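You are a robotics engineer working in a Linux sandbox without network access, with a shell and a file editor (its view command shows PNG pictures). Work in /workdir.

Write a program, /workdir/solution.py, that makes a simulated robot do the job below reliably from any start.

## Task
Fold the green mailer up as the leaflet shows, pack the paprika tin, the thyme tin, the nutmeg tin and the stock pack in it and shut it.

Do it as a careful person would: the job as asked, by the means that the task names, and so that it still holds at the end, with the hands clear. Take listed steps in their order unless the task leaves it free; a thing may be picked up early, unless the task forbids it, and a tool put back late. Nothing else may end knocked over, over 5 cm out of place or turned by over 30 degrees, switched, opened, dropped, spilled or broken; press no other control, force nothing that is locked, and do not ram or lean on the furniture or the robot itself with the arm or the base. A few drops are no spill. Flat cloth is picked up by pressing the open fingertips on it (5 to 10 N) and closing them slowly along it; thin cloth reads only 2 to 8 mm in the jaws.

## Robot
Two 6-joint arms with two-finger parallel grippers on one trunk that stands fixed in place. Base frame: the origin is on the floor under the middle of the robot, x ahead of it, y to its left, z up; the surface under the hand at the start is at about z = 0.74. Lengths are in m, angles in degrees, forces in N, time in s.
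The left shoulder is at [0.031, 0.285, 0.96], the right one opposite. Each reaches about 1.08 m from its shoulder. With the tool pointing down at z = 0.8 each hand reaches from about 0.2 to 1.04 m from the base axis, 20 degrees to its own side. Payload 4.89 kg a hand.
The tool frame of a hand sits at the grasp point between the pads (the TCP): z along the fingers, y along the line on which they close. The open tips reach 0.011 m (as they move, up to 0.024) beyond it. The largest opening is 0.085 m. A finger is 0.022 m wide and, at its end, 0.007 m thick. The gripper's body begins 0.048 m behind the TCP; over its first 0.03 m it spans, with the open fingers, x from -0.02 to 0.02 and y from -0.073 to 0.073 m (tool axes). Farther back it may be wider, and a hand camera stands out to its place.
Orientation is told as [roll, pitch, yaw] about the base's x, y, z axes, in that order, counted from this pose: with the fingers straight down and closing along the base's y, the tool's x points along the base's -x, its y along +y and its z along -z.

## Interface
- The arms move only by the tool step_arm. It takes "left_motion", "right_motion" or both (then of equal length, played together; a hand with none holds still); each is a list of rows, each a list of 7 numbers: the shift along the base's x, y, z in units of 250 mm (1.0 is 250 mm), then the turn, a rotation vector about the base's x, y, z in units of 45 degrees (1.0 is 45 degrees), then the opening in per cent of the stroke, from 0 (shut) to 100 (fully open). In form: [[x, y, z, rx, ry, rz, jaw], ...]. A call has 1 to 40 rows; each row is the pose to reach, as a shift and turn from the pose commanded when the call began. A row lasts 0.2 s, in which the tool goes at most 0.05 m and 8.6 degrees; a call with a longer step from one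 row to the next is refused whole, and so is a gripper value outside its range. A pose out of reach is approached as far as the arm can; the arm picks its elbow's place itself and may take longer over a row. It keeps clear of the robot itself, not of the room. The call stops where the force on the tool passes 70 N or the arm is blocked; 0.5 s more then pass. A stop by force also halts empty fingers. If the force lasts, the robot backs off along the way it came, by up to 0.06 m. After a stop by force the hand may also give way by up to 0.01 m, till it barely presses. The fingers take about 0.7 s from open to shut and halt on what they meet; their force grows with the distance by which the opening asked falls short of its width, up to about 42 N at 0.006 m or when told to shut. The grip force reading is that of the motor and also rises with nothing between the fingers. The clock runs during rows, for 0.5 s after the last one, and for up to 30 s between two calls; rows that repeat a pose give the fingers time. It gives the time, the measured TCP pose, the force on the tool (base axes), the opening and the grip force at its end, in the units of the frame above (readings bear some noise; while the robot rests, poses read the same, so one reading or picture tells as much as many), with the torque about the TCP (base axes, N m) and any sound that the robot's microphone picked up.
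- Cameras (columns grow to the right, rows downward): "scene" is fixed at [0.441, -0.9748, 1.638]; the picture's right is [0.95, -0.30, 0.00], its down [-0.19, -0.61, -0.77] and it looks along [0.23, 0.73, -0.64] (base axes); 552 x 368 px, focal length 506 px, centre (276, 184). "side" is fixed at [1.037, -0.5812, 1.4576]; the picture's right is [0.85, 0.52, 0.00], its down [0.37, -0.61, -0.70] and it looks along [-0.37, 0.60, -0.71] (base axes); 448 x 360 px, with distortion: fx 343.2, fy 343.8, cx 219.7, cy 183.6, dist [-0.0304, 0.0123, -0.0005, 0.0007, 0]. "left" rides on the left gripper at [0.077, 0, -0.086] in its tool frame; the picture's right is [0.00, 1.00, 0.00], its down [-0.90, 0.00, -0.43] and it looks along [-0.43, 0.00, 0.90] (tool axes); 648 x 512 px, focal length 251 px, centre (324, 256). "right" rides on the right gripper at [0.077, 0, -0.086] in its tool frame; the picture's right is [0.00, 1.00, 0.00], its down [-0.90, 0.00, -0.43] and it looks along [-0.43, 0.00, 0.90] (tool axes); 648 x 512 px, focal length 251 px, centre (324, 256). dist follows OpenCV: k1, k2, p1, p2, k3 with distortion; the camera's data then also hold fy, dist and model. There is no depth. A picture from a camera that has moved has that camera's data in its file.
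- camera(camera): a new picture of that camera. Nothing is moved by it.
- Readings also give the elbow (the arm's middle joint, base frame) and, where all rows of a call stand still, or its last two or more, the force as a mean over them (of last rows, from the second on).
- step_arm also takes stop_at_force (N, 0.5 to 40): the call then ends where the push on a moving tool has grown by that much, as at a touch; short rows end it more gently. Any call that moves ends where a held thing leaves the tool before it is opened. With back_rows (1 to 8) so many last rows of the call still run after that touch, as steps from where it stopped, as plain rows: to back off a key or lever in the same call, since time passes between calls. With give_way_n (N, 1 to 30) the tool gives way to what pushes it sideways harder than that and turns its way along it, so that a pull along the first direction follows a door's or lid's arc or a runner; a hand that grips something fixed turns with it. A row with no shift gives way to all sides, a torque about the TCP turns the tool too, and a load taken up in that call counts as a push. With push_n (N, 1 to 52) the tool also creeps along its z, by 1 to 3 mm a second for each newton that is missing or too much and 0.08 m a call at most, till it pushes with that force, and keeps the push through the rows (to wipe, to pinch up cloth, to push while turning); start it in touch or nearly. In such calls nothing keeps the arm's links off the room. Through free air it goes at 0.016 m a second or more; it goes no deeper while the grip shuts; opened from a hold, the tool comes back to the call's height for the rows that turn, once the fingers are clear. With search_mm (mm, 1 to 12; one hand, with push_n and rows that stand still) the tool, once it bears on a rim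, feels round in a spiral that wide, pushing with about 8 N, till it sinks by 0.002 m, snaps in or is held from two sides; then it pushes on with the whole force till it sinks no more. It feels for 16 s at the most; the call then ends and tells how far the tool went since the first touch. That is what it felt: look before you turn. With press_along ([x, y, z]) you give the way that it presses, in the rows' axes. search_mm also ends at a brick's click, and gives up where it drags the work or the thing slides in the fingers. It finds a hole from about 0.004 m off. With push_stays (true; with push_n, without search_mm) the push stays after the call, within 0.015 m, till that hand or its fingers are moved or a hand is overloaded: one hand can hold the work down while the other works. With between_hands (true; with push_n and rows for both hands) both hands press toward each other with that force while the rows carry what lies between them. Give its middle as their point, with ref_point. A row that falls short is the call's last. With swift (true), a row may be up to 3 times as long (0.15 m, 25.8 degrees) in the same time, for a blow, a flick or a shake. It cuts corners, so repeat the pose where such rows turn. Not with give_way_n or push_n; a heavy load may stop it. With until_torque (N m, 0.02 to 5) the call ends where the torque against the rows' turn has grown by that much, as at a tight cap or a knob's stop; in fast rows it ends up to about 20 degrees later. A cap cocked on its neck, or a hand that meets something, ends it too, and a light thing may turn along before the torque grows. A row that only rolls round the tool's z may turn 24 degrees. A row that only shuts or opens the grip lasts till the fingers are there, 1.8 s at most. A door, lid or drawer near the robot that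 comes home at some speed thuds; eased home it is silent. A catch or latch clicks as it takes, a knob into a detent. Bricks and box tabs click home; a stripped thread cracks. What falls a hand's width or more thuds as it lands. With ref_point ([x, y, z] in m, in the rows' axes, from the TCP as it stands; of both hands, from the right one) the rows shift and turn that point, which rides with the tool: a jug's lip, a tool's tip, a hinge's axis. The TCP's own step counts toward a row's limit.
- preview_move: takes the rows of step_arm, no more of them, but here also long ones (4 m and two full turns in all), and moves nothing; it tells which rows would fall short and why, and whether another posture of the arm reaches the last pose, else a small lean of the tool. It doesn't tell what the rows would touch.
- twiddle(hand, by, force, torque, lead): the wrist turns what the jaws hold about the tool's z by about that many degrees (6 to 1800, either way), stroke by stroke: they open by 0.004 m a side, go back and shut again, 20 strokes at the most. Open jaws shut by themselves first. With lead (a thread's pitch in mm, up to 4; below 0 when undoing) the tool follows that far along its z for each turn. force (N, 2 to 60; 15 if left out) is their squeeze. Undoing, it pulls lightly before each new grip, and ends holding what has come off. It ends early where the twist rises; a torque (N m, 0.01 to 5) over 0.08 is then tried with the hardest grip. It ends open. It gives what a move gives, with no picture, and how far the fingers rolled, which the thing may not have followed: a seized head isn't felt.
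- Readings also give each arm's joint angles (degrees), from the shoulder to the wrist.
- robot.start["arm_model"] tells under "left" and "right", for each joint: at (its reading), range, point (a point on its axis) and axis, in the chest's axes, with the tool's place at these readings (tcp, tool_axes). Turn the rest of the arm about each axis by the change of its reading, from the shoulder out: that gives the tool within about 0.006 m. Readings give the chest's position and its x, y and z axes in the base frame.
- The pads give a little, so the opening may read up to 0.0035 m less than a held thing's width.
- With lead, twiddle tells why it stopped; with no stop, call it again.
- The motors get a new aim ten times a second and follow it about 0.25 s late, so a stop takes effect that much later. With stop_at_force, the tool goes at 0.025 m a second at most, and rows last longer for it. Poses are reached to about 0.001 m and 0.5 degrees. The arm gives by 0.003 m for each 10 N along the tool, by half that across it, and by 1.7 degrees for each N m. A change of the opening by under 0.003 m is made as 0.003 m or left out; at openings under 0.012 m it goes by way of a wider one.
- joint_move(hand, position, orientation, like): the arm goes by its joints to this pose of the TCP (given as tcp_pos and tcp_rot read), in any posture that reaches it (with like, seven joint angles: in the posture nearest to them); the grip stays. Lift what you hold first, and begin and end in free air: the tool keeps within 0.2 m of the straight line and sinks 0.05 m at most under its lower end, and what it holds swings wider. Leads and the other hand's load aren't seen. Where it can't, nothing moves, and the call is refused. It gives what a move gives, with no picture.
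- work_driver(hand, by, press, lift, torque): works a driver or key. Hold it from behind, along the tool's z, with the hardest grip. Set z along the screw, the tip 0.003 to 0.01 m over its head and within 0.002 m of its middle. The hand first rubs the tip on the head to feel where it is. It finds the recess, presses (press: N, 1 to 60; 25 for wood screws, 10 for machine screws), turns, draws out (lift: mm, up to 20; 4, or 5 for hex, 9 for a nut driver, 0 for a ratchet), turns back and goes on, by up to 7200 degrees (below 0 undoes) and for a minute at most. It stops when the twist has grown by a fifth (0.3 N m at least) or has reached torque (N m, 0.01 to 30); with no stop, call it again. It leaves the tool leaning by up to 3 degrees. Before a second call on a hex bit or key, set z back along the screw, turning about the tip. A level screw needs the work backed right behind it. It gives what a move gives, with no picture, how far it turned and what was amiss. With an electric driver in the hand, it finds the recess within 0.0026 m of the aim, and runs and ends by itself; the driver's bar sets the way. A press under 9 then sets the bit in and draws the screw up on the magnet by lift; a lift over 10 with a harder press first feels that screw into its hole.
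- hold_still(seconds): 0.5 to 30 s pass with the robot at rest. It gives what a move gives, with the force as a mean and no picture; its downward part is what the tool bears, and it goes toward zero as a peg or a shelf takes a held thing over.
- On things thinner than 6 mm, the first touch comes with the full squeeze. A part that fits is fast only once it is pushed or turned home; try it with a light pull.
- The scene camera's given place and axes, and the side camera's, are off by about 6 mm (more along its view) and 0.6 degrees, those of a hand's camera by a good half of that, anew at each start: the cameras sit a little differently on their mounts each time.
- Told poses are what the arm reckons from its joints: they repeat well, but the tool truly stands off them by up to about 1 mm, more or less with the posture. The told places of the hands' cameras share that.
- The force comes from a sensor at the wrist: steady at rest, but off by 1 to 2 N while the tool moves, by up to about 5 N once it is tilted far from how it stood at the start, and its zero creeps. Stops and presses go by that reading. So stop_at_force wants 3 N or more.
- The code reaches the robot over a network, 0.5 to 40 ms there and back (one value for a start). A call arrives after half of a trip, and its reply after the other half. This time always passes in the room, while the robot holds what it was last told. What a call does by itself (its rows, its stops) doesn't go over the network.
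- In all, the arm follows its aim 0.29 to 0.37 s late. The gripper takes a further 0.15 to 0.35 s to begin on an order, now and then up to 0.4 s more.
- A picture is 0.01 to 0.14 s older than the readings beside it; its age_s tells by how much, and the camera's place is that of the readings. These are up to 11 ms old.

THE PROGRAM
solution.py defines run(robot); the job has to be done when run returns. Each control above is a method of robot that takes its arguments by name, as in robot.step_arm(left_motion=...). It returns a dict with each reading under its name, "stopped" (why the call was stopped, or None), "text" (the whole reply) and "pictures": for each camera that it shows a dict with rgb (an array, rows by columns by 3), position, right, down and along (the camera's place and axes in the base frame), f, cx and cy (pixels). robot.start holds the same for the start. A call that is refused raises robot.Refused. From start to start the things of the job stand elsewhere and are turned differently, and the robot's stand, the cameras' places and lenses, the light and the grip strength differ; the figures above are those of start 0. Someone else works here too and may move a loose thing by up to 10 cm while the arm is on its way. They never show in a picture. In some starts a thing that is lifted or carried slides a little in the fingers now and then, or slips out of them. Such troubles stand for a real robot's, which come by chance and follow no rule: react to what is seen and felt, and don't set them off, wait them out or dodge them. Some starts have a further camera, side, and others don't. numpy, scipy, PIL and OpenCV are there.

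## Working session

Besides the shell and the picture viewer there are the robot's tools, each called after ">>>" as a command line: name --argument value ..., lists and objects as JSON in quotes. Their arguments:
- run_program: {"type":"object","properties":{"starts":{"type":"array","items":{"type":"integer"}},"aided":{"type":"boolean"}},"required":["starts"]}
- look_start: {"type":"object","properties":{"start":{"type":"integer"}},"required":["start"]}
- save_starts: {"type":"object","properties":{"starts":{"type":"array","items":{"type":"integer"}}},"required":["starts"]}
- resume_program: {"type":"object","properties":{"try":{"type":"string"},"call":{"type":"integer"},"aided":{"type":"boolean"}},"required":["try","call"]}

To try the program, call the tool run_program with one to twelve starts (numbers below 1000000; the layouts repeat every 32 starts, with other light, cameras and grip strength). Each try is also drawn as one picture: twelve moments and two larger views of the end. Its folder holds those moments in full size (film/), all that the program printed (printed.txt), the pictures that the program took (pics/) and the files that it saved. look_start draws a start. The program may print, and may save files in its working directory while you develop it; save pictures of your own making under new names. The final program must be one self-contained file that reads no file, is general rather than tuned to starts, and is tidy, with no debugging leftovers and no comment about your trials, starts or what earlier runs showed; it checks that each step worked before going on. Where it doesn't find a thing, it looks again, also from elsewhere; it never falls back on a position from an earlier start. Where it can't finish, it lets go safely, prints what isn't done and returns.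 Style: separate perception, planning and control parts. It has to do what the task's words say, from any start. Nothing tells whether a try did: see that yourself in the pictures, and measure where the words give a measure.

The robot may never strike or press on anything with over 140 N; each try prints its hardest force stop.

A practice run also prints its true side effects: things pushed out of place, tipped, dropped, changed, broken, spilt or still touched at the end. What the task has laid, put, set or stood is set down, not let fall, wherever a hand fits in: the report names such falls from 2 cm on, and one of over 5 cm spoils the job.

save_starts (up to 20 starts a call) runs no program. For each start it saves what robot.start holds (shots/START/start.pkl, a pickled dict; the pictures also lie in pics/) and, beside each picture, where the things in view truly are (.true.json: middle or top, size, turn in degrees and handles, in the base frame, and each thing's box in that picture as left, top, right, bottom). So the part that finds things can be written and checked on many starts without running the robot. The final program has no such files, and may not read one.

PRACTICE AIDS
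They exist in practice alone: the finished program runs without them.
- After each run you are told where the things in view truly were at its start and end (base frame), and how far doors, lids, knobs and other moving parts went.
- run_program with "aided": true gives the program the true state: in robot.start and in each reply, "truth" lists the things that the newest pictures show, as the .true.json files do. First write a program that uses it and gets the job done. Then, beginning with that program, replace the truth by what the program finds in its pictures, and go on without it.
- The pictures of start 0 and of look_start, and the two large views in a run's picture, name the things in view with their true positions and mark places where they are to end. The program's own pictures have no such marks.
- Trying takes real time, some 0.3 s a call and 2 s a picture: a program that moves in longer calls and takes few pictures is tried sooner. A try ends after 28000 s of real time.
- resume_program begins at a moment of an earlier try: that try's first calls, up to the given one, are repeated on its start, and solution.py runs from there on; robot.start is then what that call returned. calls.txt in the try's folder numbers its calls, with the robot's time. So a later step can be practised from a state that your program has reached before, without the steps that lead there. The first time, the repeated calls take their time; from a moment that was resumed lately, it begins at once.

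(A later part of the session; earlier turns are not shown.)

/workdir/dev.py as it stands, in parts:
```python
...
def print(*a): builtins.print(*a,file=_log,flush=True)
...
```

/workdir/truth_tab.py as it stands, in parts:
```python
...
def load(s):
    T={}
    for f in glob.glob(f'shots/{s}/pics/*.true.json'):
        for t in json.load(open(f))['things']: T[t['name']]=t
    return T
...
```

```bash
cd /workdir && cat e2.py e3.py model.py lg mont.py truth_tab.py t_flat.py
```

```text
def drag(A,goal,yaw,f=10,w=30):
    A.frame(); R=ori(0); at={'left':(-135,0),'right':(135,0)}
    A.path({h:[A.P((*at[h],50),R,w),A.P((*at[h],8),R,w)] for h in H})
    A.path({h:[A.P((*at[h],3),R,w),A.P((*at[h],1),R,w)] for h in H},v=3)
    A.path({h:[(None,None,None)]*3 for h in H},push_n=f); A.show('pressed')
    d=(yaw-A.a+180)%360-180; P={h:[] for h in H}; g=V(*goal,740)
    for k in np.linspace(0,1,6)[1:]:
        for h in H: P[h].append((A.c+(g-A.c)*k+rot(Z,d*k+1e-9)@(A.p[h]-A.c),rot(Z,d*k+1e-9)@A.R[h],None))
    A.path(P,v=20,wv=6,push_n=f); A.show('moved')
    A.path({h:[(A.p[h]+V(0,0,10),None,None),(A.p[h]+V(0,0,50),None,None)] for h in H})
    A.frame(); print('dragged',A.c,A.a,'goal',goal,yaw)
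def hold(A,h,pt,R,w,f):
    A.go(h,A.P((*pt,80),R,w),A.P((*pt,14),R,w),A.P((*pt,10),R,w)); A.go(h,A.P((*pt,-4),R,w),v=1.5,stop_at_force=3); A.press(h,f)
def front(A):
    A.go('right',A.P((150,-100,100),ori(45),0))
    hold(A,'left',(-35,5),ori(0,0,25),85,35); A.show('held')
    def out(a,r=50,x=50):
        c,s=cs(a); t=np.interp(a,[0,60,145],[45,45,20]); R=ori(90,15,-t)
        return A.P((x,-59-r*c-7*s,1.5+r*s-7*c),R,0,(0,0,-5.5))
    R=ori(90,15,-45)
    A.go('right',A.P((60,-160,60),R,0),A.P((50,-160,-25),R,0),A.P((50,-125,-25),R,0))
    A.go('right',A.P((50,-100,-20),R,0),A.P((50,-100,-5),R,0),v=8); A.show('up')
    A.go('right',*[out(b) for b in range(20,121,10)],v=12); A.show('push')
    A.go('right',*[out(b) for b in (130,140,146,150)],v=12); A.show('push')
    A.wait(6); A.show('dwell')
    A.go('right',*[out(b) for b in range(135,60,-15)]); A.show('released')
    A.shift('right',(0,-20,60),w=85)
def back(A):
    A.frame(); R=ori(90,0,5); ref=(0,-42.5,0)
    print((A.M.T@A.P((0,0,0),R,85)[1])[:,1])
    A.shift('left',(0,0,20)); hold(A,'left',(-45,10),ori(0,0,-15),85,25); A.show('held')
    A.go('right',A.P((150,-60,150),ori(90),85),A.P((150,200,100),ori(90),85))
def run(robot):
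    A=Arms(robot); edge=555
    drag(A,(edge+79,0),-60); drag(A,(edge+79,0),-90); drag(A,(edge+79,0),-90)
    front(A); back(A); A.show('end','right side scene')
    print('wall',time.time()-A.t0)
def run(robot):
    A=Arms(robot); A.cam('scene'); A.frame(); h='left'
    R=ori(-90); A.go(h,A.P((0,-45,120),R,0),A.P((0,-45,90),R,0))
    for z in (80,75,70,66,63,61,59,57,55):
        r=A.go(h,A.P((0,-45,z),R,0),v=2.5,stop_at_force=20); A.show('pressed %d'%z); print(r['stopped'])
    A.wait(3)
    A.shift(h,(0,0,60)); A.show('up'); A.go(h,A.P((-200,-20,150),ori(0,-20,0),85)); A.wait(10)
    A.show('end','left right side')
    print('wall',time.time()-A.t0)
"""Offline geometry (mm): gripper, arm, mailer."""
import numpy as np, cv2, pickle
from scipy.spatial.transform import Rotation as Rot
from scipy.spatial import ConvexHull
from scipy.optimize import least_squares
def V(*a): return np.array(a,float)
def rot(ax,deg): return Rot.from_rotvec(np.array(ax,float)/np.linalg.norm(ax)*np.radians(deg)).as_matrix()
def prism(yz,hx): return np.array([[s*hx,y,z] for y,z in yz for s in(-1,1)],float)
def link(a,b,r,hx):
    t=np.radians(np.arange(0,360,45)); c=np.stack([np.cos(t),np.sin(t)],1)*r
    return prism(np.vstack([c+a,c+b]),hx)
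def cyl(a,b,r,n=12):
    a=V(*a);b=V(*b);d=(b-a)/np.linalg.norm(b-a);u=np.cross(d,[.3,.5,.81]);u/=np.linalg.norm(u);v=np.cross(d,u);t=np.arange(n)*2*np.pi/n
    c=r*(np.outer(np.cos(t),u)+np.outer(np.sin(t),v)); return np.vstack([c+a,c+b])
def box(c,h,R=np.eye(3)): return np.array([[x,y,z] for x in(-1,1) for y in(-1,1) for z in(-1,1)])*h@R.T+c
def tipz(w): return -77.5+np.sqrt(57.5**2-(w/2-5.7)**2)+44.3
def gripper(w):
    """convex parts in the tool frame, opening w mm"""
    P={}; t=tipz(w); g=w/2
    sp=V(13.2,-77.5); fp=V(g+7.5,t-44.3); q=np.radians(40.06)-np.arctan2(*(fp-sp))
    cp=fp+V(18,-6.5); dp=V(30.6,-83.5); de=dp+V(31.5*np.cos(q)+4.1*np.sin(q),31.5*np.sin(q)-4.1*np.cos(q))
    for s,n in((1,'+'),(-1,'-')):
        m=V(1,s,1)
        P['pad'+n]=prism([(g,t),(g+2,t),(g+5.5,t-1.6),(g+7.3,t-5),(g+7.3,t-37.5),(g,t-37.5)],11)*m
        P['back'+n]=prism([(g+5,t-5),(g+10,t-7),(g+13.5,t-12),(g+13.5,t-44),(g+2,t-44)],9)*m
        P['foll'+n]=link(fp,cp,6,9)*m
        P['spring'+n]=link(sp,fp,6,19.5)*m
        P['coup'+n]=link(cp,de,6,13.5)*m
        P['drv'+n]=link(dp,de,6,9)*m
    P['palm']=np.vstack([prism([(-12,-65),(12,-65),(-38,-80),(38,-80),(-42,-95),(42,-95)],15),cyl((0,0,-100),(0,0,-101),37.5)])
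    P['body']=cyl((0,0,-100),(0,0,-145),38)
    P['flange']=cyl((0,0,-145),(0,0,-290),42)
    Rc=rot([0,1,0],-25.5)
    P['cam']=box(V(77,0,-86)+Rc@V(0,0,-13),V(14,21,13),Rc)
    P['stalk']=cyl((30,0,-125),(80,0,-100),7)
    P['box']=box(V(-50,0,-108),V(11,18,18))
    return P
OUT={ # name: parent, hinge point, axis, outline
'base':(None,None,None,[(-103.3,-59),(103.3,-59),(103.3,59),(-103.3,59)]),
'FW':('base',(0,-59),(-1,0),[(-100,-59),(-100,-117),(100,-117),(100,-59)]),
'BW':('base',(0,59),(1,0),[(-100,59),(-100,117),(100,117),(100,59)]),
'L':('BW',(0,117),(1,0),[(-92,117),(-92,231.5),(92,231.5),(92,117)]),
'TF':('L',(0,231.5),(1,0),[(-88,231.5),(-88,266),(-83,278),(-70,284),(70,284),(83,278),(88,266),(88,231.5)])}
for s,n in((1,'R'),(-1,'L')):
    f=lambda pts,sy=1:[(s*x,sy*y) for x,y in pts]
    ear=[(100,63),(151,63),(155,67),(155,100),(132,113),(100,115)]
    OUT[n+'FE']=('FW',(s*100,0),(0,-s),f(ear,-1)); OUT[n+'BE']=('BW',(s*100,0),(0,-s),f(ear))
    OUT[n+'OW']=('base',(s*103.3,0),(0,-s),f([(103.3,-60),(161.4,-60),(161.4,60),(103.3,60)]))
    OUT[n+'WT']=(n+'OW',(s*161.4,0),(0,-s),f([(161.4,-56),(168.1,-56),(168.1,56),(161.4,56)]))
    OUT[n+'IW']=(n+'WT',(s*168.1,0),(0,-s),f([(168.1,-56),(225.3,-53.5),(225.3,53.5),(168.1,56)]))
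    OUT[n+'LW']=('L',(s*92,0),(0,-s),f([(92,120),(104,123),(114,130),(126,144),(141,168),(141,208),(92,225)]))
def poses(ang):
    T={}
    for n,(par,hp,ax,o) in OUT.items():
        if par is None: T[n]=(np.eye(3),np.zeros(3)); continue
        R=rot([*ax,0],ang.get(n,0)+1e-9); h=V(*hp,1.5); Rp,tp=T[par]; T[n]=(Rp@R,Rp@(h-R@h)+tp)
    return T
def mailer(ang):
    T=poses(ang); return {n:np.array([[x,y,z] for x,y in OUT[n][3] for z in(0,3)])@T[n][0].T+T[n][1] for n in OUT}
def gjk(A,B):
    """distance of two convex point sets (0 if they meet)"""
    v=A.mean(0)-B.mean(0); S=[]
    from scipy.optimize import nnls
    for it in range(40):
        w=A[np.argmin(A@v)]-B[np.argmax(B@v)]
        if S and v@v-v@w<1e-2*max(1,np.linalg.norm(v)): break
        S.append(w); M=np.array(S).T
        lam,_=nnls(np.vstack([M,np.full(len(S),1e4)]),V(0,0,0,1e4)); lam/=lam.sum(); v=M@lam; S=[s for s,l in zip(S,lam) if l>1e-9]
        if v@v<1e-3: return 0.
    return float(np.linalg.norm(v))
def depth(A,B):
    D=(A[:,None]-B[None]).reshape(-1,3); return float(-ConvexHull(D).equations[:,3].max())
def near(PA,PB,lim):
    out=[]
    for a,A in PA.items():
        for b,B in PB.items():
            if (A.min(0)-B.max(0)>lim).any() or (B.min(0)-A.max(0)>lim).any(): continue
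            d=gjk(A,B)
            if d==0: d=-depth(A,B)
            if d<lim: out.append((round(d,1),a,b))
    return sorted(out)
AM=pickle.load(open('/workdir/shots/0/start.pkl','rb'))['arm_model']
def fk(h,q):
    m=AM[h]; R=np.eye(3); t=np.zeros(3); pts=[]
    for i in range(7):
        p=V(*m['point'][i])*1000+V(0,0,960); pts.append(R@p+t)
        if i==2: continue
        Ri=rot(m['axis'][i],q[i]-m['at'][i]+1e-9); t=R@(p-Ri@p)+t; R=R@Ri
    return R@(V(*m['tcp'])*1000+V(0,0,960))+t, R@np.array(m['tool_axes']).T, pts
def ik(h,p,R,q0=None):
    q0=np.array(AM[h]['at'] if q0 is None else q0,float)
    def f(q):
        a,b,_=fk(h,q); return np.r_[a-p,Rot.from_matrix(b@R.T).as_rotvec()*300,q[2]]
    r=least_squares(f,q0,max_nfev=60); return r.x,np.abs(r.fun).max()
def arm(h,q):
    _,_,p=fk(h,q); u=lambda v:v/np.linalg.norm(v)
    a=u(p[5]-p[4]); b=u(p[6]-p[5])
    return {'fore':cyl(p[3],p[4],45),'w1':cyl(p[4]-a*45,p[5],42),'w2':cyl(p[5]-b*55,p[6],42)}
def place(P,p,R): return {k:v@R.T+p for k,v in P.items()}
def draw(im,P,proj,col):
    for v in P.values():
        q=proj(v); cv2.polylines(im,[cv2.convexHull(np.round(q*16).astype('i4'))],True,col,1,cv2.LINE_AA,4)
#!/bin/bash
d=$(ls -d /workdir/runs/* | tail -1); echo $d; cat $d/log.txt | cut -c1-${1:-230}
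import sys,cv2,glob,numpy as np
# usage: mont.py run out cols scale name...
run=glob.glob('runs/%03d_*'%int(sys.argv[1]))[0]; cols=int(sys.argv[2]); sc=float(sys.argv[3]); ims=[]
fs=[]
for n in sys.argv[4:]:
    crop=None
    if ':' in n: n,crop=n.split(':'); crop=[int(x) for x in crop.split(',')]
    fs+=[(f,crop) for f in sorted(glob.glob(f'{run}/pics/{n}*.png') if not n.startswith('film') else glob.glob(f'{run}/{n}*.png'))]
for f,crop in fs:
    im=cv2.imread(f)
    if crop: im=im[crop[1]:crop[3],crop[0]:crop[2]]
    im=cv2.resize(im,None,fx=sc,fy=sc,interpolation=cv2.INTER_CUBIC if sc>1 else cv2.INTER_AREA)
    im=(255*(im/255.)**0.75).astype('u1')
    cv2.putText(im,f.split('/')[-1][:-4],(3,14),0,.5,(0,0,255),1); ims.append(im)
h=max(i.shape[0] for i in ims); w=max(i.shape[1] for i in ims)
ims=[np.pad(i,((0,h-i.shape[0]),(0,w-i.shape[1]),(0,0))) for i in ims]
while len(ims)%cols: ims.append(ims[0]*0)
cv2.imwrite('pics/m.png',np.vstack([np.hstack(ims[i:i+cols]) for i in range(0,len(ims),cols)]))
import json,glob,numpy as np,pickle
def load(s):
    T={}
    for f in glob.glob(f'shots/{s}/pics/*.true.json'):
        for t in json.load(open(f))['things']: T[t['name']]=t
    return T
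if __name__=='__main__':
  names=set()
  for s in range(32):
    T=load(s); names|=set(T)
    m=T['green mailer']
    print(s,m['centre'],m['size'],m['yaw'],T['green mailer inside']['size'],'|',*[ (n[:3],T[n]['centre'][:2],T[n]['size'] if s<0 else T[n]['yaw']) for n in ['paprika tin','thyme tin','nutmeg tin','stock pack'] if n in T])
  print(names)
  print({tuple(load(s)[n]['size']) for s in range(32) for n in ['paprika tin','thyme tin','nutmeg tin','stock pack'] if n in load(s)})
import pickle,time,sys
exec(open('src/1_geometry.py').read()+open('src/2_perception.py').read())
from truth_tab import load
np.set_printoptions(precision=1,suppress=True,linewidth=160)
for s in map(int,sys.argv[1:]):
    st=pickle.load(open(f'shots/{s}/start.pkl','rb')); T=load(s); t0=time.time()
    trims={k:np.zeros(6) for k in SIDES}; views=[View(k,st['pictures'][NAME[k]],trims[k]) for k in SIDES]
    m=search(Mailer(Frame(0,730,0)),views,250,180); t1=time.time(); a0=agreement(m,views)
    m=refine(m,views,trims=list(trims.values())); t2=time.time()
    tr=T['green mailer']; c=table_point(tr['centre']); e=find_table_edge(views)
    out=[]
    for n in HUES:
        g=find_thing(n,views,(-600,600),(e.y if e else 450,1050)); 
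        out.append(None if g is None else (g.place-table_point(T[n]['centre'])[:2]).round(0).tolist()+([round(wrap(g.frame.yaw-T[n]['yaw']-90,180))] if n==STOCK else []))
    print(s,'err',vec(m.frame.x-c[0],m.frame.y-c[1],wrap(m.frame.yaw-tr['yaw']-90)),'%.2f %.2f'%(a0,agreement(m,views)),e and (round(e.y),float(e.yaw)),out,'%.1f %.1f %.1f'%(t1-t0,t2-t1,time.time()-t2))
```

View /workdir/start0/pics/000_scene.png

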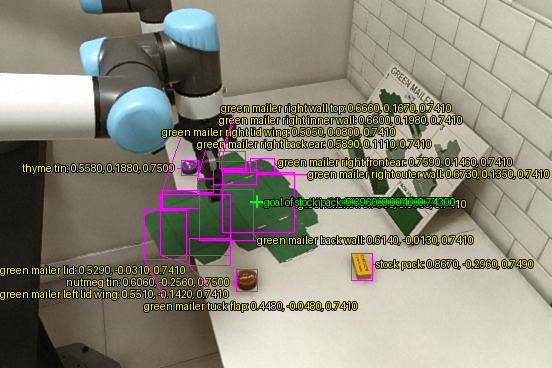

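```bash
cd /workdir && ls runs | tail -50 | tr '\n' ' '; ls runs/041_start30; cat runs/041_start30/log.txt | tail -30; cat runs/040_start30/log.txt | tail -40
```

```text
003_start0 004_start26 005_start26 006_start26 007_start26 008_start26 009_start26 010_start26 011_start26 012_start26 013_start26 014_start26 015_start26 016_start26 017_start15 018_start30 019_start30 020_start30 021_start30 022_start30 023_start30 024_start30 025_start30 026_start30 027_start30 028_start30 029_start30 030_start30 031_start30 032_start30 033_start4 034_start4 035_start30 036_start30 037_start30 038_start30 039_start30 040_start30 041_start30 calls.txt
film
film.png
log.txt
pics
printed.txt
solution.py
#3 pressed 80 t551 l(-1,-46,81) F(0,-1,0) w0 r(187,-20,130) F(0,-0,-2) w0 | M(0,0) 0.0 BW=91 FW=89 LFE=90 LIW=88 LLW=90 LOW=90? LWT=92 L=79 RIW=85? RLW=89 ROW=90? RWT=95 TF=98
None
#4 pressed 75 t552 l(-1,-46,76) F(0,-0,2) w0 r(187,-20,130) F(0,-0,-2) w0 | M(0,0) 0.0 L=81 TF=97
None
#5 pressed 70 t553 l(-1,-46,71) F(-0,-0,0) w0 r(187,-20,130) F(0,-0,-2) w0 | M(0,0) 0.0 L=84 TF=95
None
#6 pressed 66 t554 l(-1,-46,67) F(-0,-1,-0) w0 r(187,-20,130) F(0,-0,-2) w0 | M(0,0) 0.0 L=86 TF=93
None
#7 pressed 63 t556 l(-1,-46,64) F(-0,-1,0) w0 r(187,-20,130) F(0,-0,-2) w0 | M(0,0) 0.0 
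None
#8 pressed 61 t556 l(-1,-46,62) F(-0,-1,0) w0 r(187,-20,130) F(0,-0,-2) w0 | M(0,0) 0.0 L=89 TF=90
None
#9 pressed 59 t557 l(-1,-46,60) F(0,0,0) w0 r(187,-20,130) F(0,-0,-2) w0 | M(0,0) 0.0 
None
#10 pressed 57 t558 l(-1,-46,59) F(0,-0,1) w0 r(187,-20,130) F(0,-0,-2) w0 | M(0,0) 0.0 L=91 TF=89
None
#11 pressed 55 t559 l(-1,-46,57) F(-1,-0,1) w0 r(187,-20,130) F(0,-0,-2) w0 | M(0,0) 0.0 
None
#13 up t563 l(-1,-46,115) F(-0,0,-2) w0 r(187,-20,130) F(0,0,-3) w0 | M(0,0) 0.0 
#18 end t577 l(-201,-21,151) F(-0,0,-3) w85 r(187,-20,130) F(-0,0,-2) w0 | M(0,0) 0.0 
wall 45.950268268585205
#7 held t474 l(-188,-19,130) F(-0,-1,-3) w0 r(97,-26,63) F(0,-3,9) w0 | M(0,0) 0.0 BW=90 FW=90 LBE=90? LIW=88? LOW=90? LWT=92 RBE=90 RIW=100 RLW=89 ROW=90 RWT=79 TF=59?
#8 behind t479 l(-124,106,109) F(-2,-1,-4) w50 r(97,-26,62) F(0,-7,28) w0 | M(0,0) 0.0 RIW=92 RWT=89
#9 wing 30 t481 l(-125,73,110) F(-3,2,-5) w50 r(97,-26,62) F(0,-9,30) w0 | M(0,-1) 0.2 LLW=20
#10 wing 60 t482 l(-116,58,109) F(-5,1,-5) w50 r(98,-25,62) F(1,-8,29) w0 | M(0,-1) 0.2 tilt1 LLW=44 RIW=90 RWT=91
#11 wing 90 t484 l(-97,49,110) F(-5,0,-4) w50 r(98,-25,62) F(1,-7,29) w0 | M(0,0) 0.2 tilt1 LLW=84
#12 wing 120 t485 l(-78,51,110) F(-5,-0,-4) w50 r(98,-25,62) F(0,-6,28) w0 | M(1,0) 0.4 tilt1 LLW=122
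#13 pinch 36 t487 l(-66,43,110) F(-5,-1,-4) w36 r(98,-25,62) F(0,-6,28) w0 | M(1,0) 0.3 LLW=133
#14 pinch 26 t489 l(-59,48,110) F(-4,-2,-4) w26 r(98,-25,62) F(0,-6,29) w0 | M(1,0) 0.3 LLW=146
#15 pinch 19 t490 l(-58,51,109) F(-4,-1,-4) w20 r(98,-25,62) F(0,-6,29) w0 | M(1,0) 0.3 LLW=155
#16 dwell t495 l(-57,52,109) F(-4,-1,-4) w20 r(98,-25,62) F(0,-6,28) w0 | M(1,0) 0.3 
#18 free t498 l(-190,50,109) F(-3,-1,-4) w50 r(98,-25,62) F(0,-6,29) w0 | M(1,0) 0.2 LLW=90 RFE=90 RIW=88 RWT=92
#20 wings t500 l(-220,41,169) F(-2,-1,-4) w85 r(98,-25,62) F(-0,-5,28) w0 | M(1,0) 0.3 
#21 behind t505 l(0,30,152) F(-0,0,-1) w85 r(97,-24,61) F(-0,-5,29) w0 | M(1,1) 0.1 RIW=86 RWT=94
#22 lid 72 t507 l(0,-8,149) F(1,2,1) w85 r(97,-24,61) F(-1,-5,29) w0 | M(1,1) 0.0 L=15
#23 lid 66 t508 l(1,-17,149) F(-0,2,2) w85 r(97,-24,61) F(-0,-5,29) w0 | M(1,1) 0.0 L=21
#24 lid 60 t509 l(0,-25,148) F(-0,3,0) w85 r(97,-24,61) F(-1,-5,29) w0 | M(1,1) 0.0 L=26
#25 lid 45 t510 l(1,-42,141) F(-1,1,3) w86 r(97,-24,61) F(-0,-5,29) w0 | M(1,1) 0.0 L=42 RLW=91
#26 fold 45 45 t511 l(1,-32,133) F(1,-0,1) w66 r(97,-24,61) F(-1,-4,29) w0 | M(1,1) 0.0 
#27 fold 45 60 t512 l(0,-31,126) F(-1,0,1) w63 r(97,-24,61) F(-0,-4,29) w0 | M(1,1) 0.0 TF=63
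#28 fold 44 75 t514 l(1,-28,118) F(0,0,1) w60 r(97,-24,61) F(-0,-4,29) w0 | M(1,1) 0.0 L=44 TF=76
#29 fold 42 90 t515 l(0,-25,111) F(-0,-2,2) w55 r(97,-24,61) F(-0,-4,29) w0 | M(1,1) 0.0 L=46 TF=91
#30 fold 39 103 t516 l(1,-22,107) F(-2,-3,4) w50 r(97,-24,61) F(-0,-4,28) w0 | M(1,1) 0.0 L=48 TF=100
#31 fold 34 112 t517 l(1,-20,100) F(-0,-5,8) w48 r(97,-24,61) F(-0,-4,28) w0 | M(1,1) 0.0 L=54 TF=107
#32 fold 28 113 t519 l(1,-20,91) F(-0,-4,6) w52 r(98,-24,61) F(-0,-4,28) w0 | M(1,1) 0.1 L=60 TF=111
#33 fold 22 110 t521 l(1,-21,84) F(-0,-4,5) w54 r(98,-24,61) F(0,-4,28) w0 | M(1,1) 0.1 L=65 TF=109
#34 fold 16 104 t522 l(1,-25,80) F(-2,-3,7) w54 r(98,-24,61) F(0,-3,28) w0 | M(1,1) 0.1 L=70 RLW=93 TF=104
#35 opened t523 l(0,-41,76) F(-0,0,-0) w85 r(98,-24,61) F(1,-5,32) w0 | M(1,1) 0.0 L=76 RLW=99 TF=100
   off by left 9 time: 524.7 left_tcp_pos: [0.6222, 0.013, 0.8201] left_tcp_rot: [2.0, 0.1, -90.0] left_force: [5.5, 2.0, 14.2] left_ft_torque: [-0.01, -0.65, 0.02] left_width: 0.0864 left_gripper_force: 2.6 left_join
#36 down t525 l(1,-38,70) F(-2,6,14) w86 r(98,-24,61) F(1,-4,30) w0 | M(1,1) 0.1 RLW=101
   off by left 10 time: 525.6 left_tcp_pos: [0.6183, 0.0128, 0.851] left_tcp_rot: [0.4, 0.3, -90.0] left_force: [-0.1, 0.1, -1.7] left_ft_torque: [-0.02, 0.0, 0.0] left_width: 0.0853 left_gripper_force: 0.1 left_joint 
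#38 up t526 l(1,-43,100) F(-0,-0,-2) w85 r(98,-24,61) F(2,-4,30) w0 | M(1,1) 0.0 LFE=90
#40 pressed t529 l(-1,-45,80) F(1,-0,2) w0 r(98,-24,61) F(3,-4,30) w0 | M(1,1) 0.0 L=80 RLW=104 TF=98
#48 end t546 l(-200,-20,149) F(-1,-0,-2) w85 r(200,-20,130) F(-0,-1,-3) w0 | M(13,0) 0.0 RLW=90
wall 166.42013788223267
```

```bash
cd /workdir && for r in 018 019 023 025; do echo == $r; cut -c1-170 runs/${r}_start30/log.txt | head -48; done; tail -22 runs/023_start30/solution.py | cut -c1-200; tail -12 runs/025_start30/solution.py
```

```text
== 018
   (left the tool)
dragged [637.   8. 740.] -71.75552856596461 goal (634, 0) -70
   (left the tool)
dragged [642.  -1. 740.] -74.9853442173139 goal (634, 0) -90
dragged [642.  -3. 740.] -75.36909815683892 goal (634, 0) -90
#23 held t36 l(-45,21,8) F(-3,-1,15) w86 r(130,-145,329) F(0,0,-0) w85 | M(0,0) -0.3 
#24 low t40 l(-45,21,7) F(-4,-4,25) w86 r(45,-161,-24) F(0,-2,-3) w0 | M(0,0) -0.3 
#25 in t42 l(-45,22,7) F(-2,-1,24) w86 r(45,-104,-25) F(0,-15,-4) w0 | M(1,2) 0.5 FW=3
#26 up t44 l(-45,22,8) F(-3,-2,26) w86 r(45,-104,-9) F(-1,-12,-13) w0 | M(1,2) 0.5 tilt1 FW=14
#27 push 20 t45 l(-45,23,9) F(-2,-2,27) w86 r(44,-105,8) F(1,-3,-8) w0 | M(2,3) 0.7 tilt4 BW=4 FW=19
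#28 push 40 t47 l(-45,23,10) F(-2,-2,25) w86 r(44,-98,24) F(1,-3,-8) w0 | M(2,3) 0.5 tilt5 BW=5 FW=32
#29 push 60 t48 l(-45,23,10) F(-2,-2,26) w86 r(44,-87,37) F(1,-5,-8) w0 | M(2,3) 0.9 tilt6 BW=6 FW=48
#30 push 80 t50 l(-45,23,10) F(-1,-1,24) w86 r(44,-72,45) F(1,-5,-7) w0 | M(2,4) 1.2 tilt5 BW=5 FW=72
#31 push 100 t51 l(-45,23,7) F(-4,-2,25) w86 r(44,-55,48) F(0,-5,-4) w0 | M(2,4) 1.3 FW=97
#32 push 120 t52 l(-44,23,7) F(-3,-1,25) w86 r(44,-39,46) F(-0,-5,-1) w0 | M(2,4) 1.4 FW=116
#33 push 135 t54 l(-44,23,7) F(-3,-1,25) w86 r(44,-27,39) F(-0,-4,0) w0 | M(2,4) 1.4 FW=132
#34 push 145 t55 l(-44,23,7) F(-2,-0,24) w86 r(44,-21,35) F(-1,-8,5) w0 | M(2,5) 1.5 FW=139 LFE=-8 RFE=-8
#37 dwell t64 l(-44,23,7) F(-3,-0,24) w86 r(44,-21,34) F(-1,-6,4) w0 | M(2,5) 1.6 FW=140 LFE=-12 RFE=-12
#39 released t66 l(-44,23,7) F(-3,-1,24) w86 r(44,-90,35) F(-0,-2,-2) w0 | M(2,5) 1.6 FW=83
wall 99.68099594116211
== 019
#3 pressed t5 l(-135,1,3) F(-0,-3,10) w30 r(135,0,3) F(0,-1,10) w30 | M(0,0) 0.2 
#4 moved t8 l(-58,-165,3) F(-3,3,10) w30 r(183,-45,3) F(-3,4,10) w30 | M(48,-92) 21.7 
dragged [647.  17. 740.] -65.03414976555622 goal (634, 0) -60
#8 pressed t13 l(-135,-3,3) F(-2,-2,10) w30 r(136,-2,3) F(-0,-2,11) w30 | M(0,0) 0.0 
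#9 moved t15 l(-114,35,3) F(-1,-4,8) w30 r(132,-75,3) F(-1,5,9) w30 | M(9,-13) -20.2 
dragged [639.   3. 740.] -85.00426376475497 goal (634, 0) -90
#13 pressed t19 l(-135,-1,3) F(-1,-2,9) w30 r(135,-3,3) F(0,-1,9) w30 | M(0,0) 0.0 
#14 moved t21 l(-132,6,3) F(-1,-4,9) w30 r(137,-17,3) F(-1,5,8) w30 | M(2,-3) -4.6 
dragged [635.   1. 740.] -89.81115769354194 goal (634, 0) -90
#19 held t28 l(-35,5,8) F(-1,-4,15) w86 r(150,-103,95) F(-0,0,-0) w0 | M(1,-0) 0.1 
#21 up t33 l(-34,6,7) F(-3,-6,35) w86 r(51,-103,-12) F(2,-4,-8) w0 | M(1,2) 0.6 FW=16
#22 push t36 l(-34,7,7) F(-1,-5,35) w86 r(48,-41,40) F(1,-6,-2) w0 | M(1,3) 0.9 FW=118
#23 push t38 l(-34,8,7) F(0,-3,35) w86 r(48,-23,29) F(-1,-12,9) w0 | M(1,4) 1.5 FW=143 LFE=-17 RFE=-17
#24 dwell t44 l(-34,8,7) F(0,-3,35) w86 r(48,-21,27) F(-1,-8,6) w0 | M(1,4) 1.5 FW=146 LFE=-27 RFE=-27
#25 released t47 l(-34,8,7) F(0,-3,36) w86 r(49,-77,38) F(1,-2,-3) w0 | M(1,4) 1.4 FW=85 LFE=-12 RFE=-12
[-0.  -1.   0.1]
   off by left 16 time: 49.1 left_tcp_pos: [0.6446, 0.0357, 0.7616] left_tcp_rot: [0.3, 24.8, 0.4] left_force: [0.7, -0.3, 0.7] left_ft_torque: [0.04, 0.07, -0.02] left_w
#30 held t54 l(-45,10,6) F(-1,-3,11) w86 r(49,-110,107) F(1,-2,-2) w85 | M(-0,-1) -0.3 FW=85 LFE=-12 RFE=-12
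#34 end t57 l(-45,10,5) F(-3,-7,25) w86 r(150,198,94) F(-1,0,-0) w85 | M(-0,-1) -0.4 FW=85 LFE=-12 RFE=-12?
wall 89.52492785453796
== 023
#2 seesaw t27 l(-40,-104,-2) F(-1,-2,4) w0 r(110,252,39) F(1,-1,-6) w0 | M(-0,-2) -0.0 tilt12 FW=-4
#3 under t29 l(-40,-105,-2) F(0,-4,3) w0 r(61,252,26) F(4,3,-6) w0 | M(-6,-7) 2.7 tilt11 FW=-5
#4 let go t30 l(-41,-104,9) F(0,-0,-1) w0 r(61,252,25) F(2,-0,-7) w0 | M(-6,-6) 2.7 tilt7 
#7 held t35 l(-25,-9,8) F(-1,-1,8) w86 r(61,252,25) F(2,-0,-7) w0 | M(-6,-7) 2.8 BW=8 L=6
#8 arc 30 t36 l(-25,-9,8) F(-5,-1,25) w86 r(61,233,85) F(3,0,-7) w0 | M(-6,-7) 2.8 BW=22 L=12
#9 arc 60 t39 l(-25,-9,8) F(-4,-1,25) w86 r(62,168,160) F(1,1,-5) w0 | M(-6,-7) 2.8 BW=52 L=11
#10 arc 110 t42 l(-25,-9,8) F(-4,-2,25) w86 r(62,5,185) F(1,1,-4) w0 | M(-6,-7) 2.7 BW=103 L=10
#12 released t45 l(-25,-9,8) F(-4,-2,25) w86 r(61,205,127) F(2,-1,-5) w0 | M(-6,-7) 2.8 BW=45
#17 held t53 l(-150,-24,9) F(-0,-3,12) w46 r(78,211,127) F(2,-0,-5) w0 | M(0,0) 0.1 BW=44?
#18 lid t56 l(-150,-23,8) F(-1,-6,36) w46 r(62,-33,170) F(1,1,-3) w0 | M(0,0) -0.1 BW=44? L=7
#19 down t58 l(-150,-23,8) F(-1,-5,36) w46 r(-22,47,45) F(2,3,-1) w0 | M(0,0) -0.1 BW=118
#20 push t60 l(-149,-23,8) F(-1,-7,36) w46 r(-21,29,36) F(1,9,3) w0 | M(-0,-2) -0.8 BW=139 LBE=-5
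#21 dwell t67 l(-149,-23,8) F(-0,-7,36) w46 r(-21,27,35) F(1,6,1) w0 | M(-0,-3) -1.0 BW=141 LBE=-11 RBE=-11
#23 released t68 l(-149,-24,8) F(0,-7,37) w46 r(-23,77,42) F(0,1,-2) w0 | M(-0,-3) -1.2 BW=94
   (left the tool)
#30 held t83 l(-35,10,3) F(-2,-2,12) w86 r(225,-93,110) F(0,-0,-2) w0 | M(0,0) -0.1 BW=80
#32 up t88 l(-35,12,3) F(-2,-6,34) w86 r(55,-104,-6) F(-0,-4,-8) w0 | M(0,2) 0.5 BW=80 FW=20
#33 push t91 l(-35,12,3) F(-2,-6,34) w86 r(53,-38,45) F(1,-6,-3) w0 | M(0,2) 0.6 BW=80 FW=121
#34 push t92 l(-35,13,3) F(-1,-4,33) w86 r(53,-20,34) F(-1,-11,6) w0 | M(1,3) 0.9 BW=80 FW=143 LFE=-17 RFE=-17
#35 dwell t99 l(-34,13,3) F(-2,-3,33) w86 r(53,-19,32) F(-1,-9,3) w0 | M(1,3) 0.8 BW=80 FW=145 LFE=-25 RFE=-25
#37 released t101 l(-34,13,3) F(-2,-3,34) w86 r(53,-75,45) F(1,-2,-2) w0 | M(1,3) 0.8 BW=80 FW=85 LFE=-10 RFE=-10
wall 121.59335017204285
== 025
#6 held t110 l(-75,-8,3) F(-1,-3,13) w86 r(201,-59,100) F(1,-0,-3) w0 | M(0,0) 0.0 BW=80 FW=85 LFE=-10 RFE=-10
#8 ear 100 t115 l(-75,-8,3) F(-3,-8,34) w86 r(102,20,17) F(2,-1,-3) w0 | M(0,0) -0.0 BW=80? FW=85 LFE=-10 RBE=98 RFE=-10
#9 ear top t116 l(-75,-8,3) F(-3,-9,35) w86 r(69,31,17) F(1,-2,-1) w0 | M(0,0) -0.0 BW=77 FW=85 LFE=-10 RBE=150 RFE=-10
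#10 dwell t122 l(-75,-8,3) F(-4,-8,34) w86 r(70,31,17) F(1,-2,-1) w0 | M(0,0) -0.0 BW=77 FW=85 LFE=-10 RBE=149 RFE=-10
#11 ear back t124 l(-75,-8,3) F(-4,-9,35) w86 r(128,34,18) F(1,-1,-5) w0 | M(0,0) -0.0 BW=77? FW=85 LFE=-10 RBE=87 RFE=-10
#13 free t125 l(-75,-8,3) F(-2,-8,35) w86 r(159,33,28) F(0,-1,-4) w0 | M(0,0) -0.0 BW=77 FW=85 LFE=-10 RBE=87 RFE=-10?
#15 ear 100 t129 l(-75,-8,3) F(-1,-7,34) w86 r(102,-20,17) F(2,0,-3) w0 | M(0,0) -0.0 BW=77? FW=86 LFE=-10 RBE=87 RFE=102
#16 ear top t131 l(-75,-8,3) F(-1,-8,34) w86 r(70,-31,17) F(1,1,-1) w0 | M(0,0) -0.0 BW=77 FW=81 LFE=-10 RBE=87 RFE=153
#17 dwell t136 l(-75,-8,3) F(-1,-7,34) w86 r(70,-30,17) F(0,1,-1) w0 | M(0,0) -0.0 BW=77 FW=81 LFE=-10 RBE=87 RFE=152
#18 ear back t138 l(-75,-8,3) F(-2,-8,34) w86 r(129,-33,17) F(1,0,-2) w0 | M(0,0) -0.0 BW=77? FW=81 LFE=-10 RBE=87 RFE=89
#20 free t139 l(-75,-8,3) F(-2,-8,34) w86 r(160,-33,27) F(1,0,-3) w0 | M(0,0) -0.0 BW=77? FW=81 LFE=-10 RBE=87 RFE=89
#21 end t139 l(-75,-8,3) F(-2,-8,34) w86 r(160,-33,27) F(1,0,-3) w0 | M(0,0) -0.0 BW=77? FW=81 LFE=-10 RBE=87 RFE=89
#23 fw push t142 l(-75,-8,3) F(-1,-7,34) w86 r(69,-71,41) F(-0,-1,-1) w0 | M(0,0) 0.1 BW=77 FW=91 LFE=-10 RBE=87 RFE=89
#24 fw free t144 l(-75,-8,3) F(-2,-7,34) w86 r(69,-91,41) F(0,1,-2) w0 | M(0,0) 0.1 BW=77 FW=85 LFE=-10 RBE=87 RFE=89
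#25 fw push t145 l(-75,-7,3) F(-2,-6,34) w86 r(69,-69,40) F(0,-4,-2) w0 | M(0,1) 0.1 BW=77 FW=92 LFE=-10 RBE=87 RFE=89
#26 fw free t146 l(-75,-7,3) F(-2,-6,34) w86 r(69,-91,41) F(-0,0,-2) w0 | M(0,1) 0.1 BW=77 FW=85 LFE=-10 RBE=87 RFE=89
#27 fw push t148 l(-75,-6,3) F(-2,-4,33) w86 r(69,-67,41) F(-0,-6,-1) w0 | M(0,2) 0.4 BW=77 FW=92 LFE=-10 RBE=87 RFE=89
#28 fw free t149 l(-75,-6,3) F(-3,-3,34) w86 r(69,-90,40) F(-0,0,-2) w0 | M(0,2) 0.4 BW=77 FW=85 LFE=-10 RBE=87 RFE=89
#30 bw push t154 l(-74,-6,3) F(-2,-4,35) w86 r(84,71,39) F(1,6,-4) w0 | M(1,1) 0.1 BW=92 FW=85 LFE=-10 RBE=87 RFE=89?
#32 bw free t155 l(-75,-6,3) F(-2,-4,35) w86 r(83,94,39) F(1,1,-4) w0 | M(1,1) 0.1 BW=81 FW=85 LFE=-10 RBE=87 RFE=89?
#33 bw push t157 l(-74,-7,3) F(-2,-4,35) w86 r(84,68,40) F(1,8,-4) w0 | M(1,-0) -0.5 BW=92 FW=85 LFE=-10 RBE=87 RFE=89
#35 bw free t158 l(-74,-7,3) F(-2,-4,35) w86 r(83,94,39) F(1,1,-4) w0 | M(1,-0) -0.5 BW=81 FW=85 LFE=-10 RBE=87 RFE=89?
#36 bw push t160 l(-74,-7,3) F(-2,-5,35) w86 r(84,66,40) F(1,11,-3) w0 | M(2,-1) -1.1 BW=92 FW=85 LFE=-10 RBE=87 RFE=89
#38 bw free t161 l(-74,-7,3) F(-2,-5,35) w86 r(83,93,38) F(0,1,-4) w0 | M(2,-1) -1.0 BW=81 FW=85 LFE=-10 RBE=87 RFE=89?
wall 102.04453992843628
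    A.go(h,out(122,190,55,0,40,10),out(121,100,30,0,35,10),out(118,47,-20,0,30,15),v=30); A.show('down')
    A.go(h,*[out(a,47,-20,0,30,10) for a in (130,140,148)],v=8); A.show('push')
    A.wait(6); A.show('dwell')
    A.go(h,*[out(a,47,-20,0,35,l) for a,l in ((130,10),(115,15),(100,22),(80,30))]); A.show('released','side')
    A.go(h,A.P((120,110,90),ori(0,40,15),0),A.P((230,80,120),ori(20,30,0),0),A.P((220,-100,110),ori(60,20,-10),0)); A.unpress('left'); A.shift('left',(0,0,70))
def front(A):
    A.frame()
    hold(A,'left',(-35,10),ori(0,-0,0),85,35,100); A.show('held')
    def out(a,r=50,x=55):
        c,s=cs(a); t=np.interp(a,[0,60,145],[45,45,25]); R=ori(90,20,-t)
        return A.P((x,-59-r*c-7*s,1.5+r*s-7*c),R,0,(0,0,-5.5))
    R=ori(90,20,-45)
    A.go('right',A.P((80,-160,60),R,0),A.P((55,-160,-25),R,0),A.P((55,-125,-25),R,0))
    A.go('right',A.P((55,-104,-20),R,0),A.P((55,-104,-5),R,0),v=8); A.show('up')
    A.go('right',*[out(b) for b in range(20,121,10)],v=12); A.show('push')
    A.go('right',*[out(b) for b in (130,140,146,149)],v=12); A.show('push')
    A.wait(6); A.show('dwell')
    A.go('right',*[out(b) for b in range(135,60,-15)]); A.show('released','side')
def run(robot):
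    A=Arms(robot)
    back(A); front(A)
    print('wall',time.time()-A.t0)
    A.unpress('left'); A.go('right',A.P((120,-110,100),ori(45,20,-10),0),A.P((200,-60,100),ori(0,35,0),0))
    side_hold(A,1); A.show('held','side')
    ear(A,1,1); ear(A,1,-1); A.show('end','side')
    h='right'; R=ori(0,25,-10); f=(-11,0,-3)
    A.go(h,A.P((150,-100,70),R,0,f),A.P((70,-85,45),R,0,f))
    for y in (-60,-57,-54):
        A.go(h,A.P((70,y,45),R,0,f),v=8); A.show('fw push'); A.go(h,A.P((70,-80,45),R,0,f),v=8); A.show('fw free')
    R=ori(0,45,25); f=(11,0,-3)
    A.go(h,A.P((170,-85,60),ori(0,45,0),0,f),A.P((190,90,45),R,0,f),A.P((85,95,45),R,0,f))
    for y in (60,57,54):
        A.go(h,A.P((85,y,45),R,0,f),v=8); A.show('bw push'); A.go(h,A.P((85,85,45),R,0,f),v=8); A.show('bw free','side')
    print('wall',time.time()-A.t0)
```

```bash
cd /workdir && python3 - <<'E'
import pickle,numpy as np
from truth_tab import load
st=pickle.load(open('shots/0/start.pkl','rb'))
print(st.keys())
print({k:(v if k!='rgb' else v.shape) for k,v in st['pictures']['left'].items()})
for s in range(32):
    T=load(s); m=T['green mailer']; c=np.array(m['centre'])*1000; a=np.radians(m['yaw'])
    ex=np.array([np.cos(a),np.sin(a)]); ey=np.array([-np.sin(a),np.cos(a)])
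    print(s,'M(%.0f,%.0f) yaw %.0f'%(-c[1],c[0],(m['yaw']+90+180)%360-180),' '.join('%s(%.0f,%.0f)'%(n[0],-T[n]['centre'][1]*1000,T[n]['centre'][0]*1000) for n in ['paprika tin','thyme tin','nutmeg tin','stock pack'] if n in T))
E
python3 t_flat.py $(seq 0 31) | cut -d'(' -f2 | cut -d',' -f1 | tr '\n' ' '
```

```text
dict_keys(['stopped', 'text', 'time', 'left_tcp_pos', 'left_tcp_rot', 'left_force', 'left_ft_torque', 'left_width', 'left_gripper_force', 'left_joint angles', 'left_elbow', 'right_tcp_pos', 'right_tcp_rot', 'right_force', 'right_ft_torque', 'right_width', 'right_gripper_force', 'right_joint angles', 'right_elbow', 'chest position', 'chest axes', 'pictures', 'arm_model'])
{'position': array([0.4538, 0.1819, 1.0891]), 'right': array([ 6.e-04,  1.e+00, -7.e-04]), 'down': array([ 9.023e-01, -3.000e-04,  4.311e-01]), 'along': array([ 4.311e-01, -9.000e-04, -9.023e-01]), 'f': 251.0, 'cx': 324.0, 'cy': 256.0, 'age_s': 0.029, 'rgb': (512, 648, 3)}
0 M(-5,700) yaw -168 p(-327,631) t(-188,558) n(256,606) s(296,867)
1 M(42,731) yaw 2 p(-277,719) t(-236,839) n(417,852) s(332,741)
2 M(27,682) yaw -7 p(-262,677) t(-419,657) n(282,783) s(312,667)
3 M(3,623) yaw 12 p(-338,607) t(-388,691) n(339,655) s(200,785)
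4 M(-96,627) yaw 2 p(-326,867) t(-357,773) n(143,766) s(192,601)
5 M(-6,779) yaw -164 p(-311,771) t(-320,877) n(227,707) s(365,746)
6 M(20,636) yaw -12 p(-210,558) t(-229,858) n(318,565) s(329,809)
7 M(-26,681) yaw -1 p(-300,855) t(-287,575) n(286,837) s(273,758)
8 M(-58,822) yaw -149 p(-408,735) t(-346,641) n(275,883) s(242,619)
9 M(-89,667) yaw -5 p(-404,600) t(-385,693) n(247,603) s(261,750)
10 M(100,720) yaw 1 p(-151,820) t(-351,646) n(372,881) s(368,629)
11 M(5,653) yaw 47 p(-235,566) t(-274,659) n(239,617) s(338,626)
12 M(-103,672) yaw 94 p(-460,698) t(-469,555) n(96,697) s(99,618)
13 M(30,696) yaw -38 p(-216,641) t(-257,735) n(389,656) s(356,926)
14 M(-18,710) yaw -31 p(-329,640) t(-297,848) n(328,601) s(312,819)
15 M(62,884) yaw 178 p(-161,651) t(-307,824) n(302,661) s(365,839)
16 M(39,750) yaw 105 p(-162,915) t(-285,612) n(274,892) s(374,654)
17 M(25,695) yaw 32 p(-335,671) t(-266,944) n(204,903) s(399,651)
18 M(95,639) yaw -21 p(-168,527) t(-283,728) n(376,692) s(368,523)
19 M(-111,665) yaw -43 p(-296,556) t(-396,740) n(263,546) s(341,688)
20 M(-29,832) yaw 139 p(-393,683) t(-284,861) n(220,797) s(65,649)
21 M(-4,677) yaw -8 p(-245,828) t(-337,681) n(311,650) s(274,779)
22 M(-124,629) yaw 16 p(-406,527) t(-500,598) n(163,520) s(261,611)
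23 M(-135,738) yaw 21 p(-438,630) t(-348,596) n(256,784) s(163,843)
24 M(12,712) yaw 46 p(-285,680) t(-322,586) n(255,823) s(346,829)
25 M(-113,698) yaw -24 p(-322,624) t(-474,715) n(162,736) s(179,860)
26 M(31,677) yaw 1 p(-327,725) t(-154,554) n(347,627) s(257,586)
27 M(56,692) yaw -32 p(-349,691) t(-206,723) n(345,684) s(432,728)
28 M(96,756) yaw 18 p(-239,760) t(-311,862) n(344,716) s(276,959)
29 M(6,718) yaw -4 p(-317,683) t(-228,849) n(291,870) s(318,725)
30 M(-70,737) yaw 3 p(-374,690) t(-312,881) n(347,900) s(396,641)
31 M(57,688) yaw -14 p(-230,848) t(-354,684) n(301,745) s(360,829)
507 607 558 461 458 602 509 508 553 509 559 461 460 555 509 554 502 560 462 460 603 559 458 556 511 555 507 508 608 557 556 558 
```

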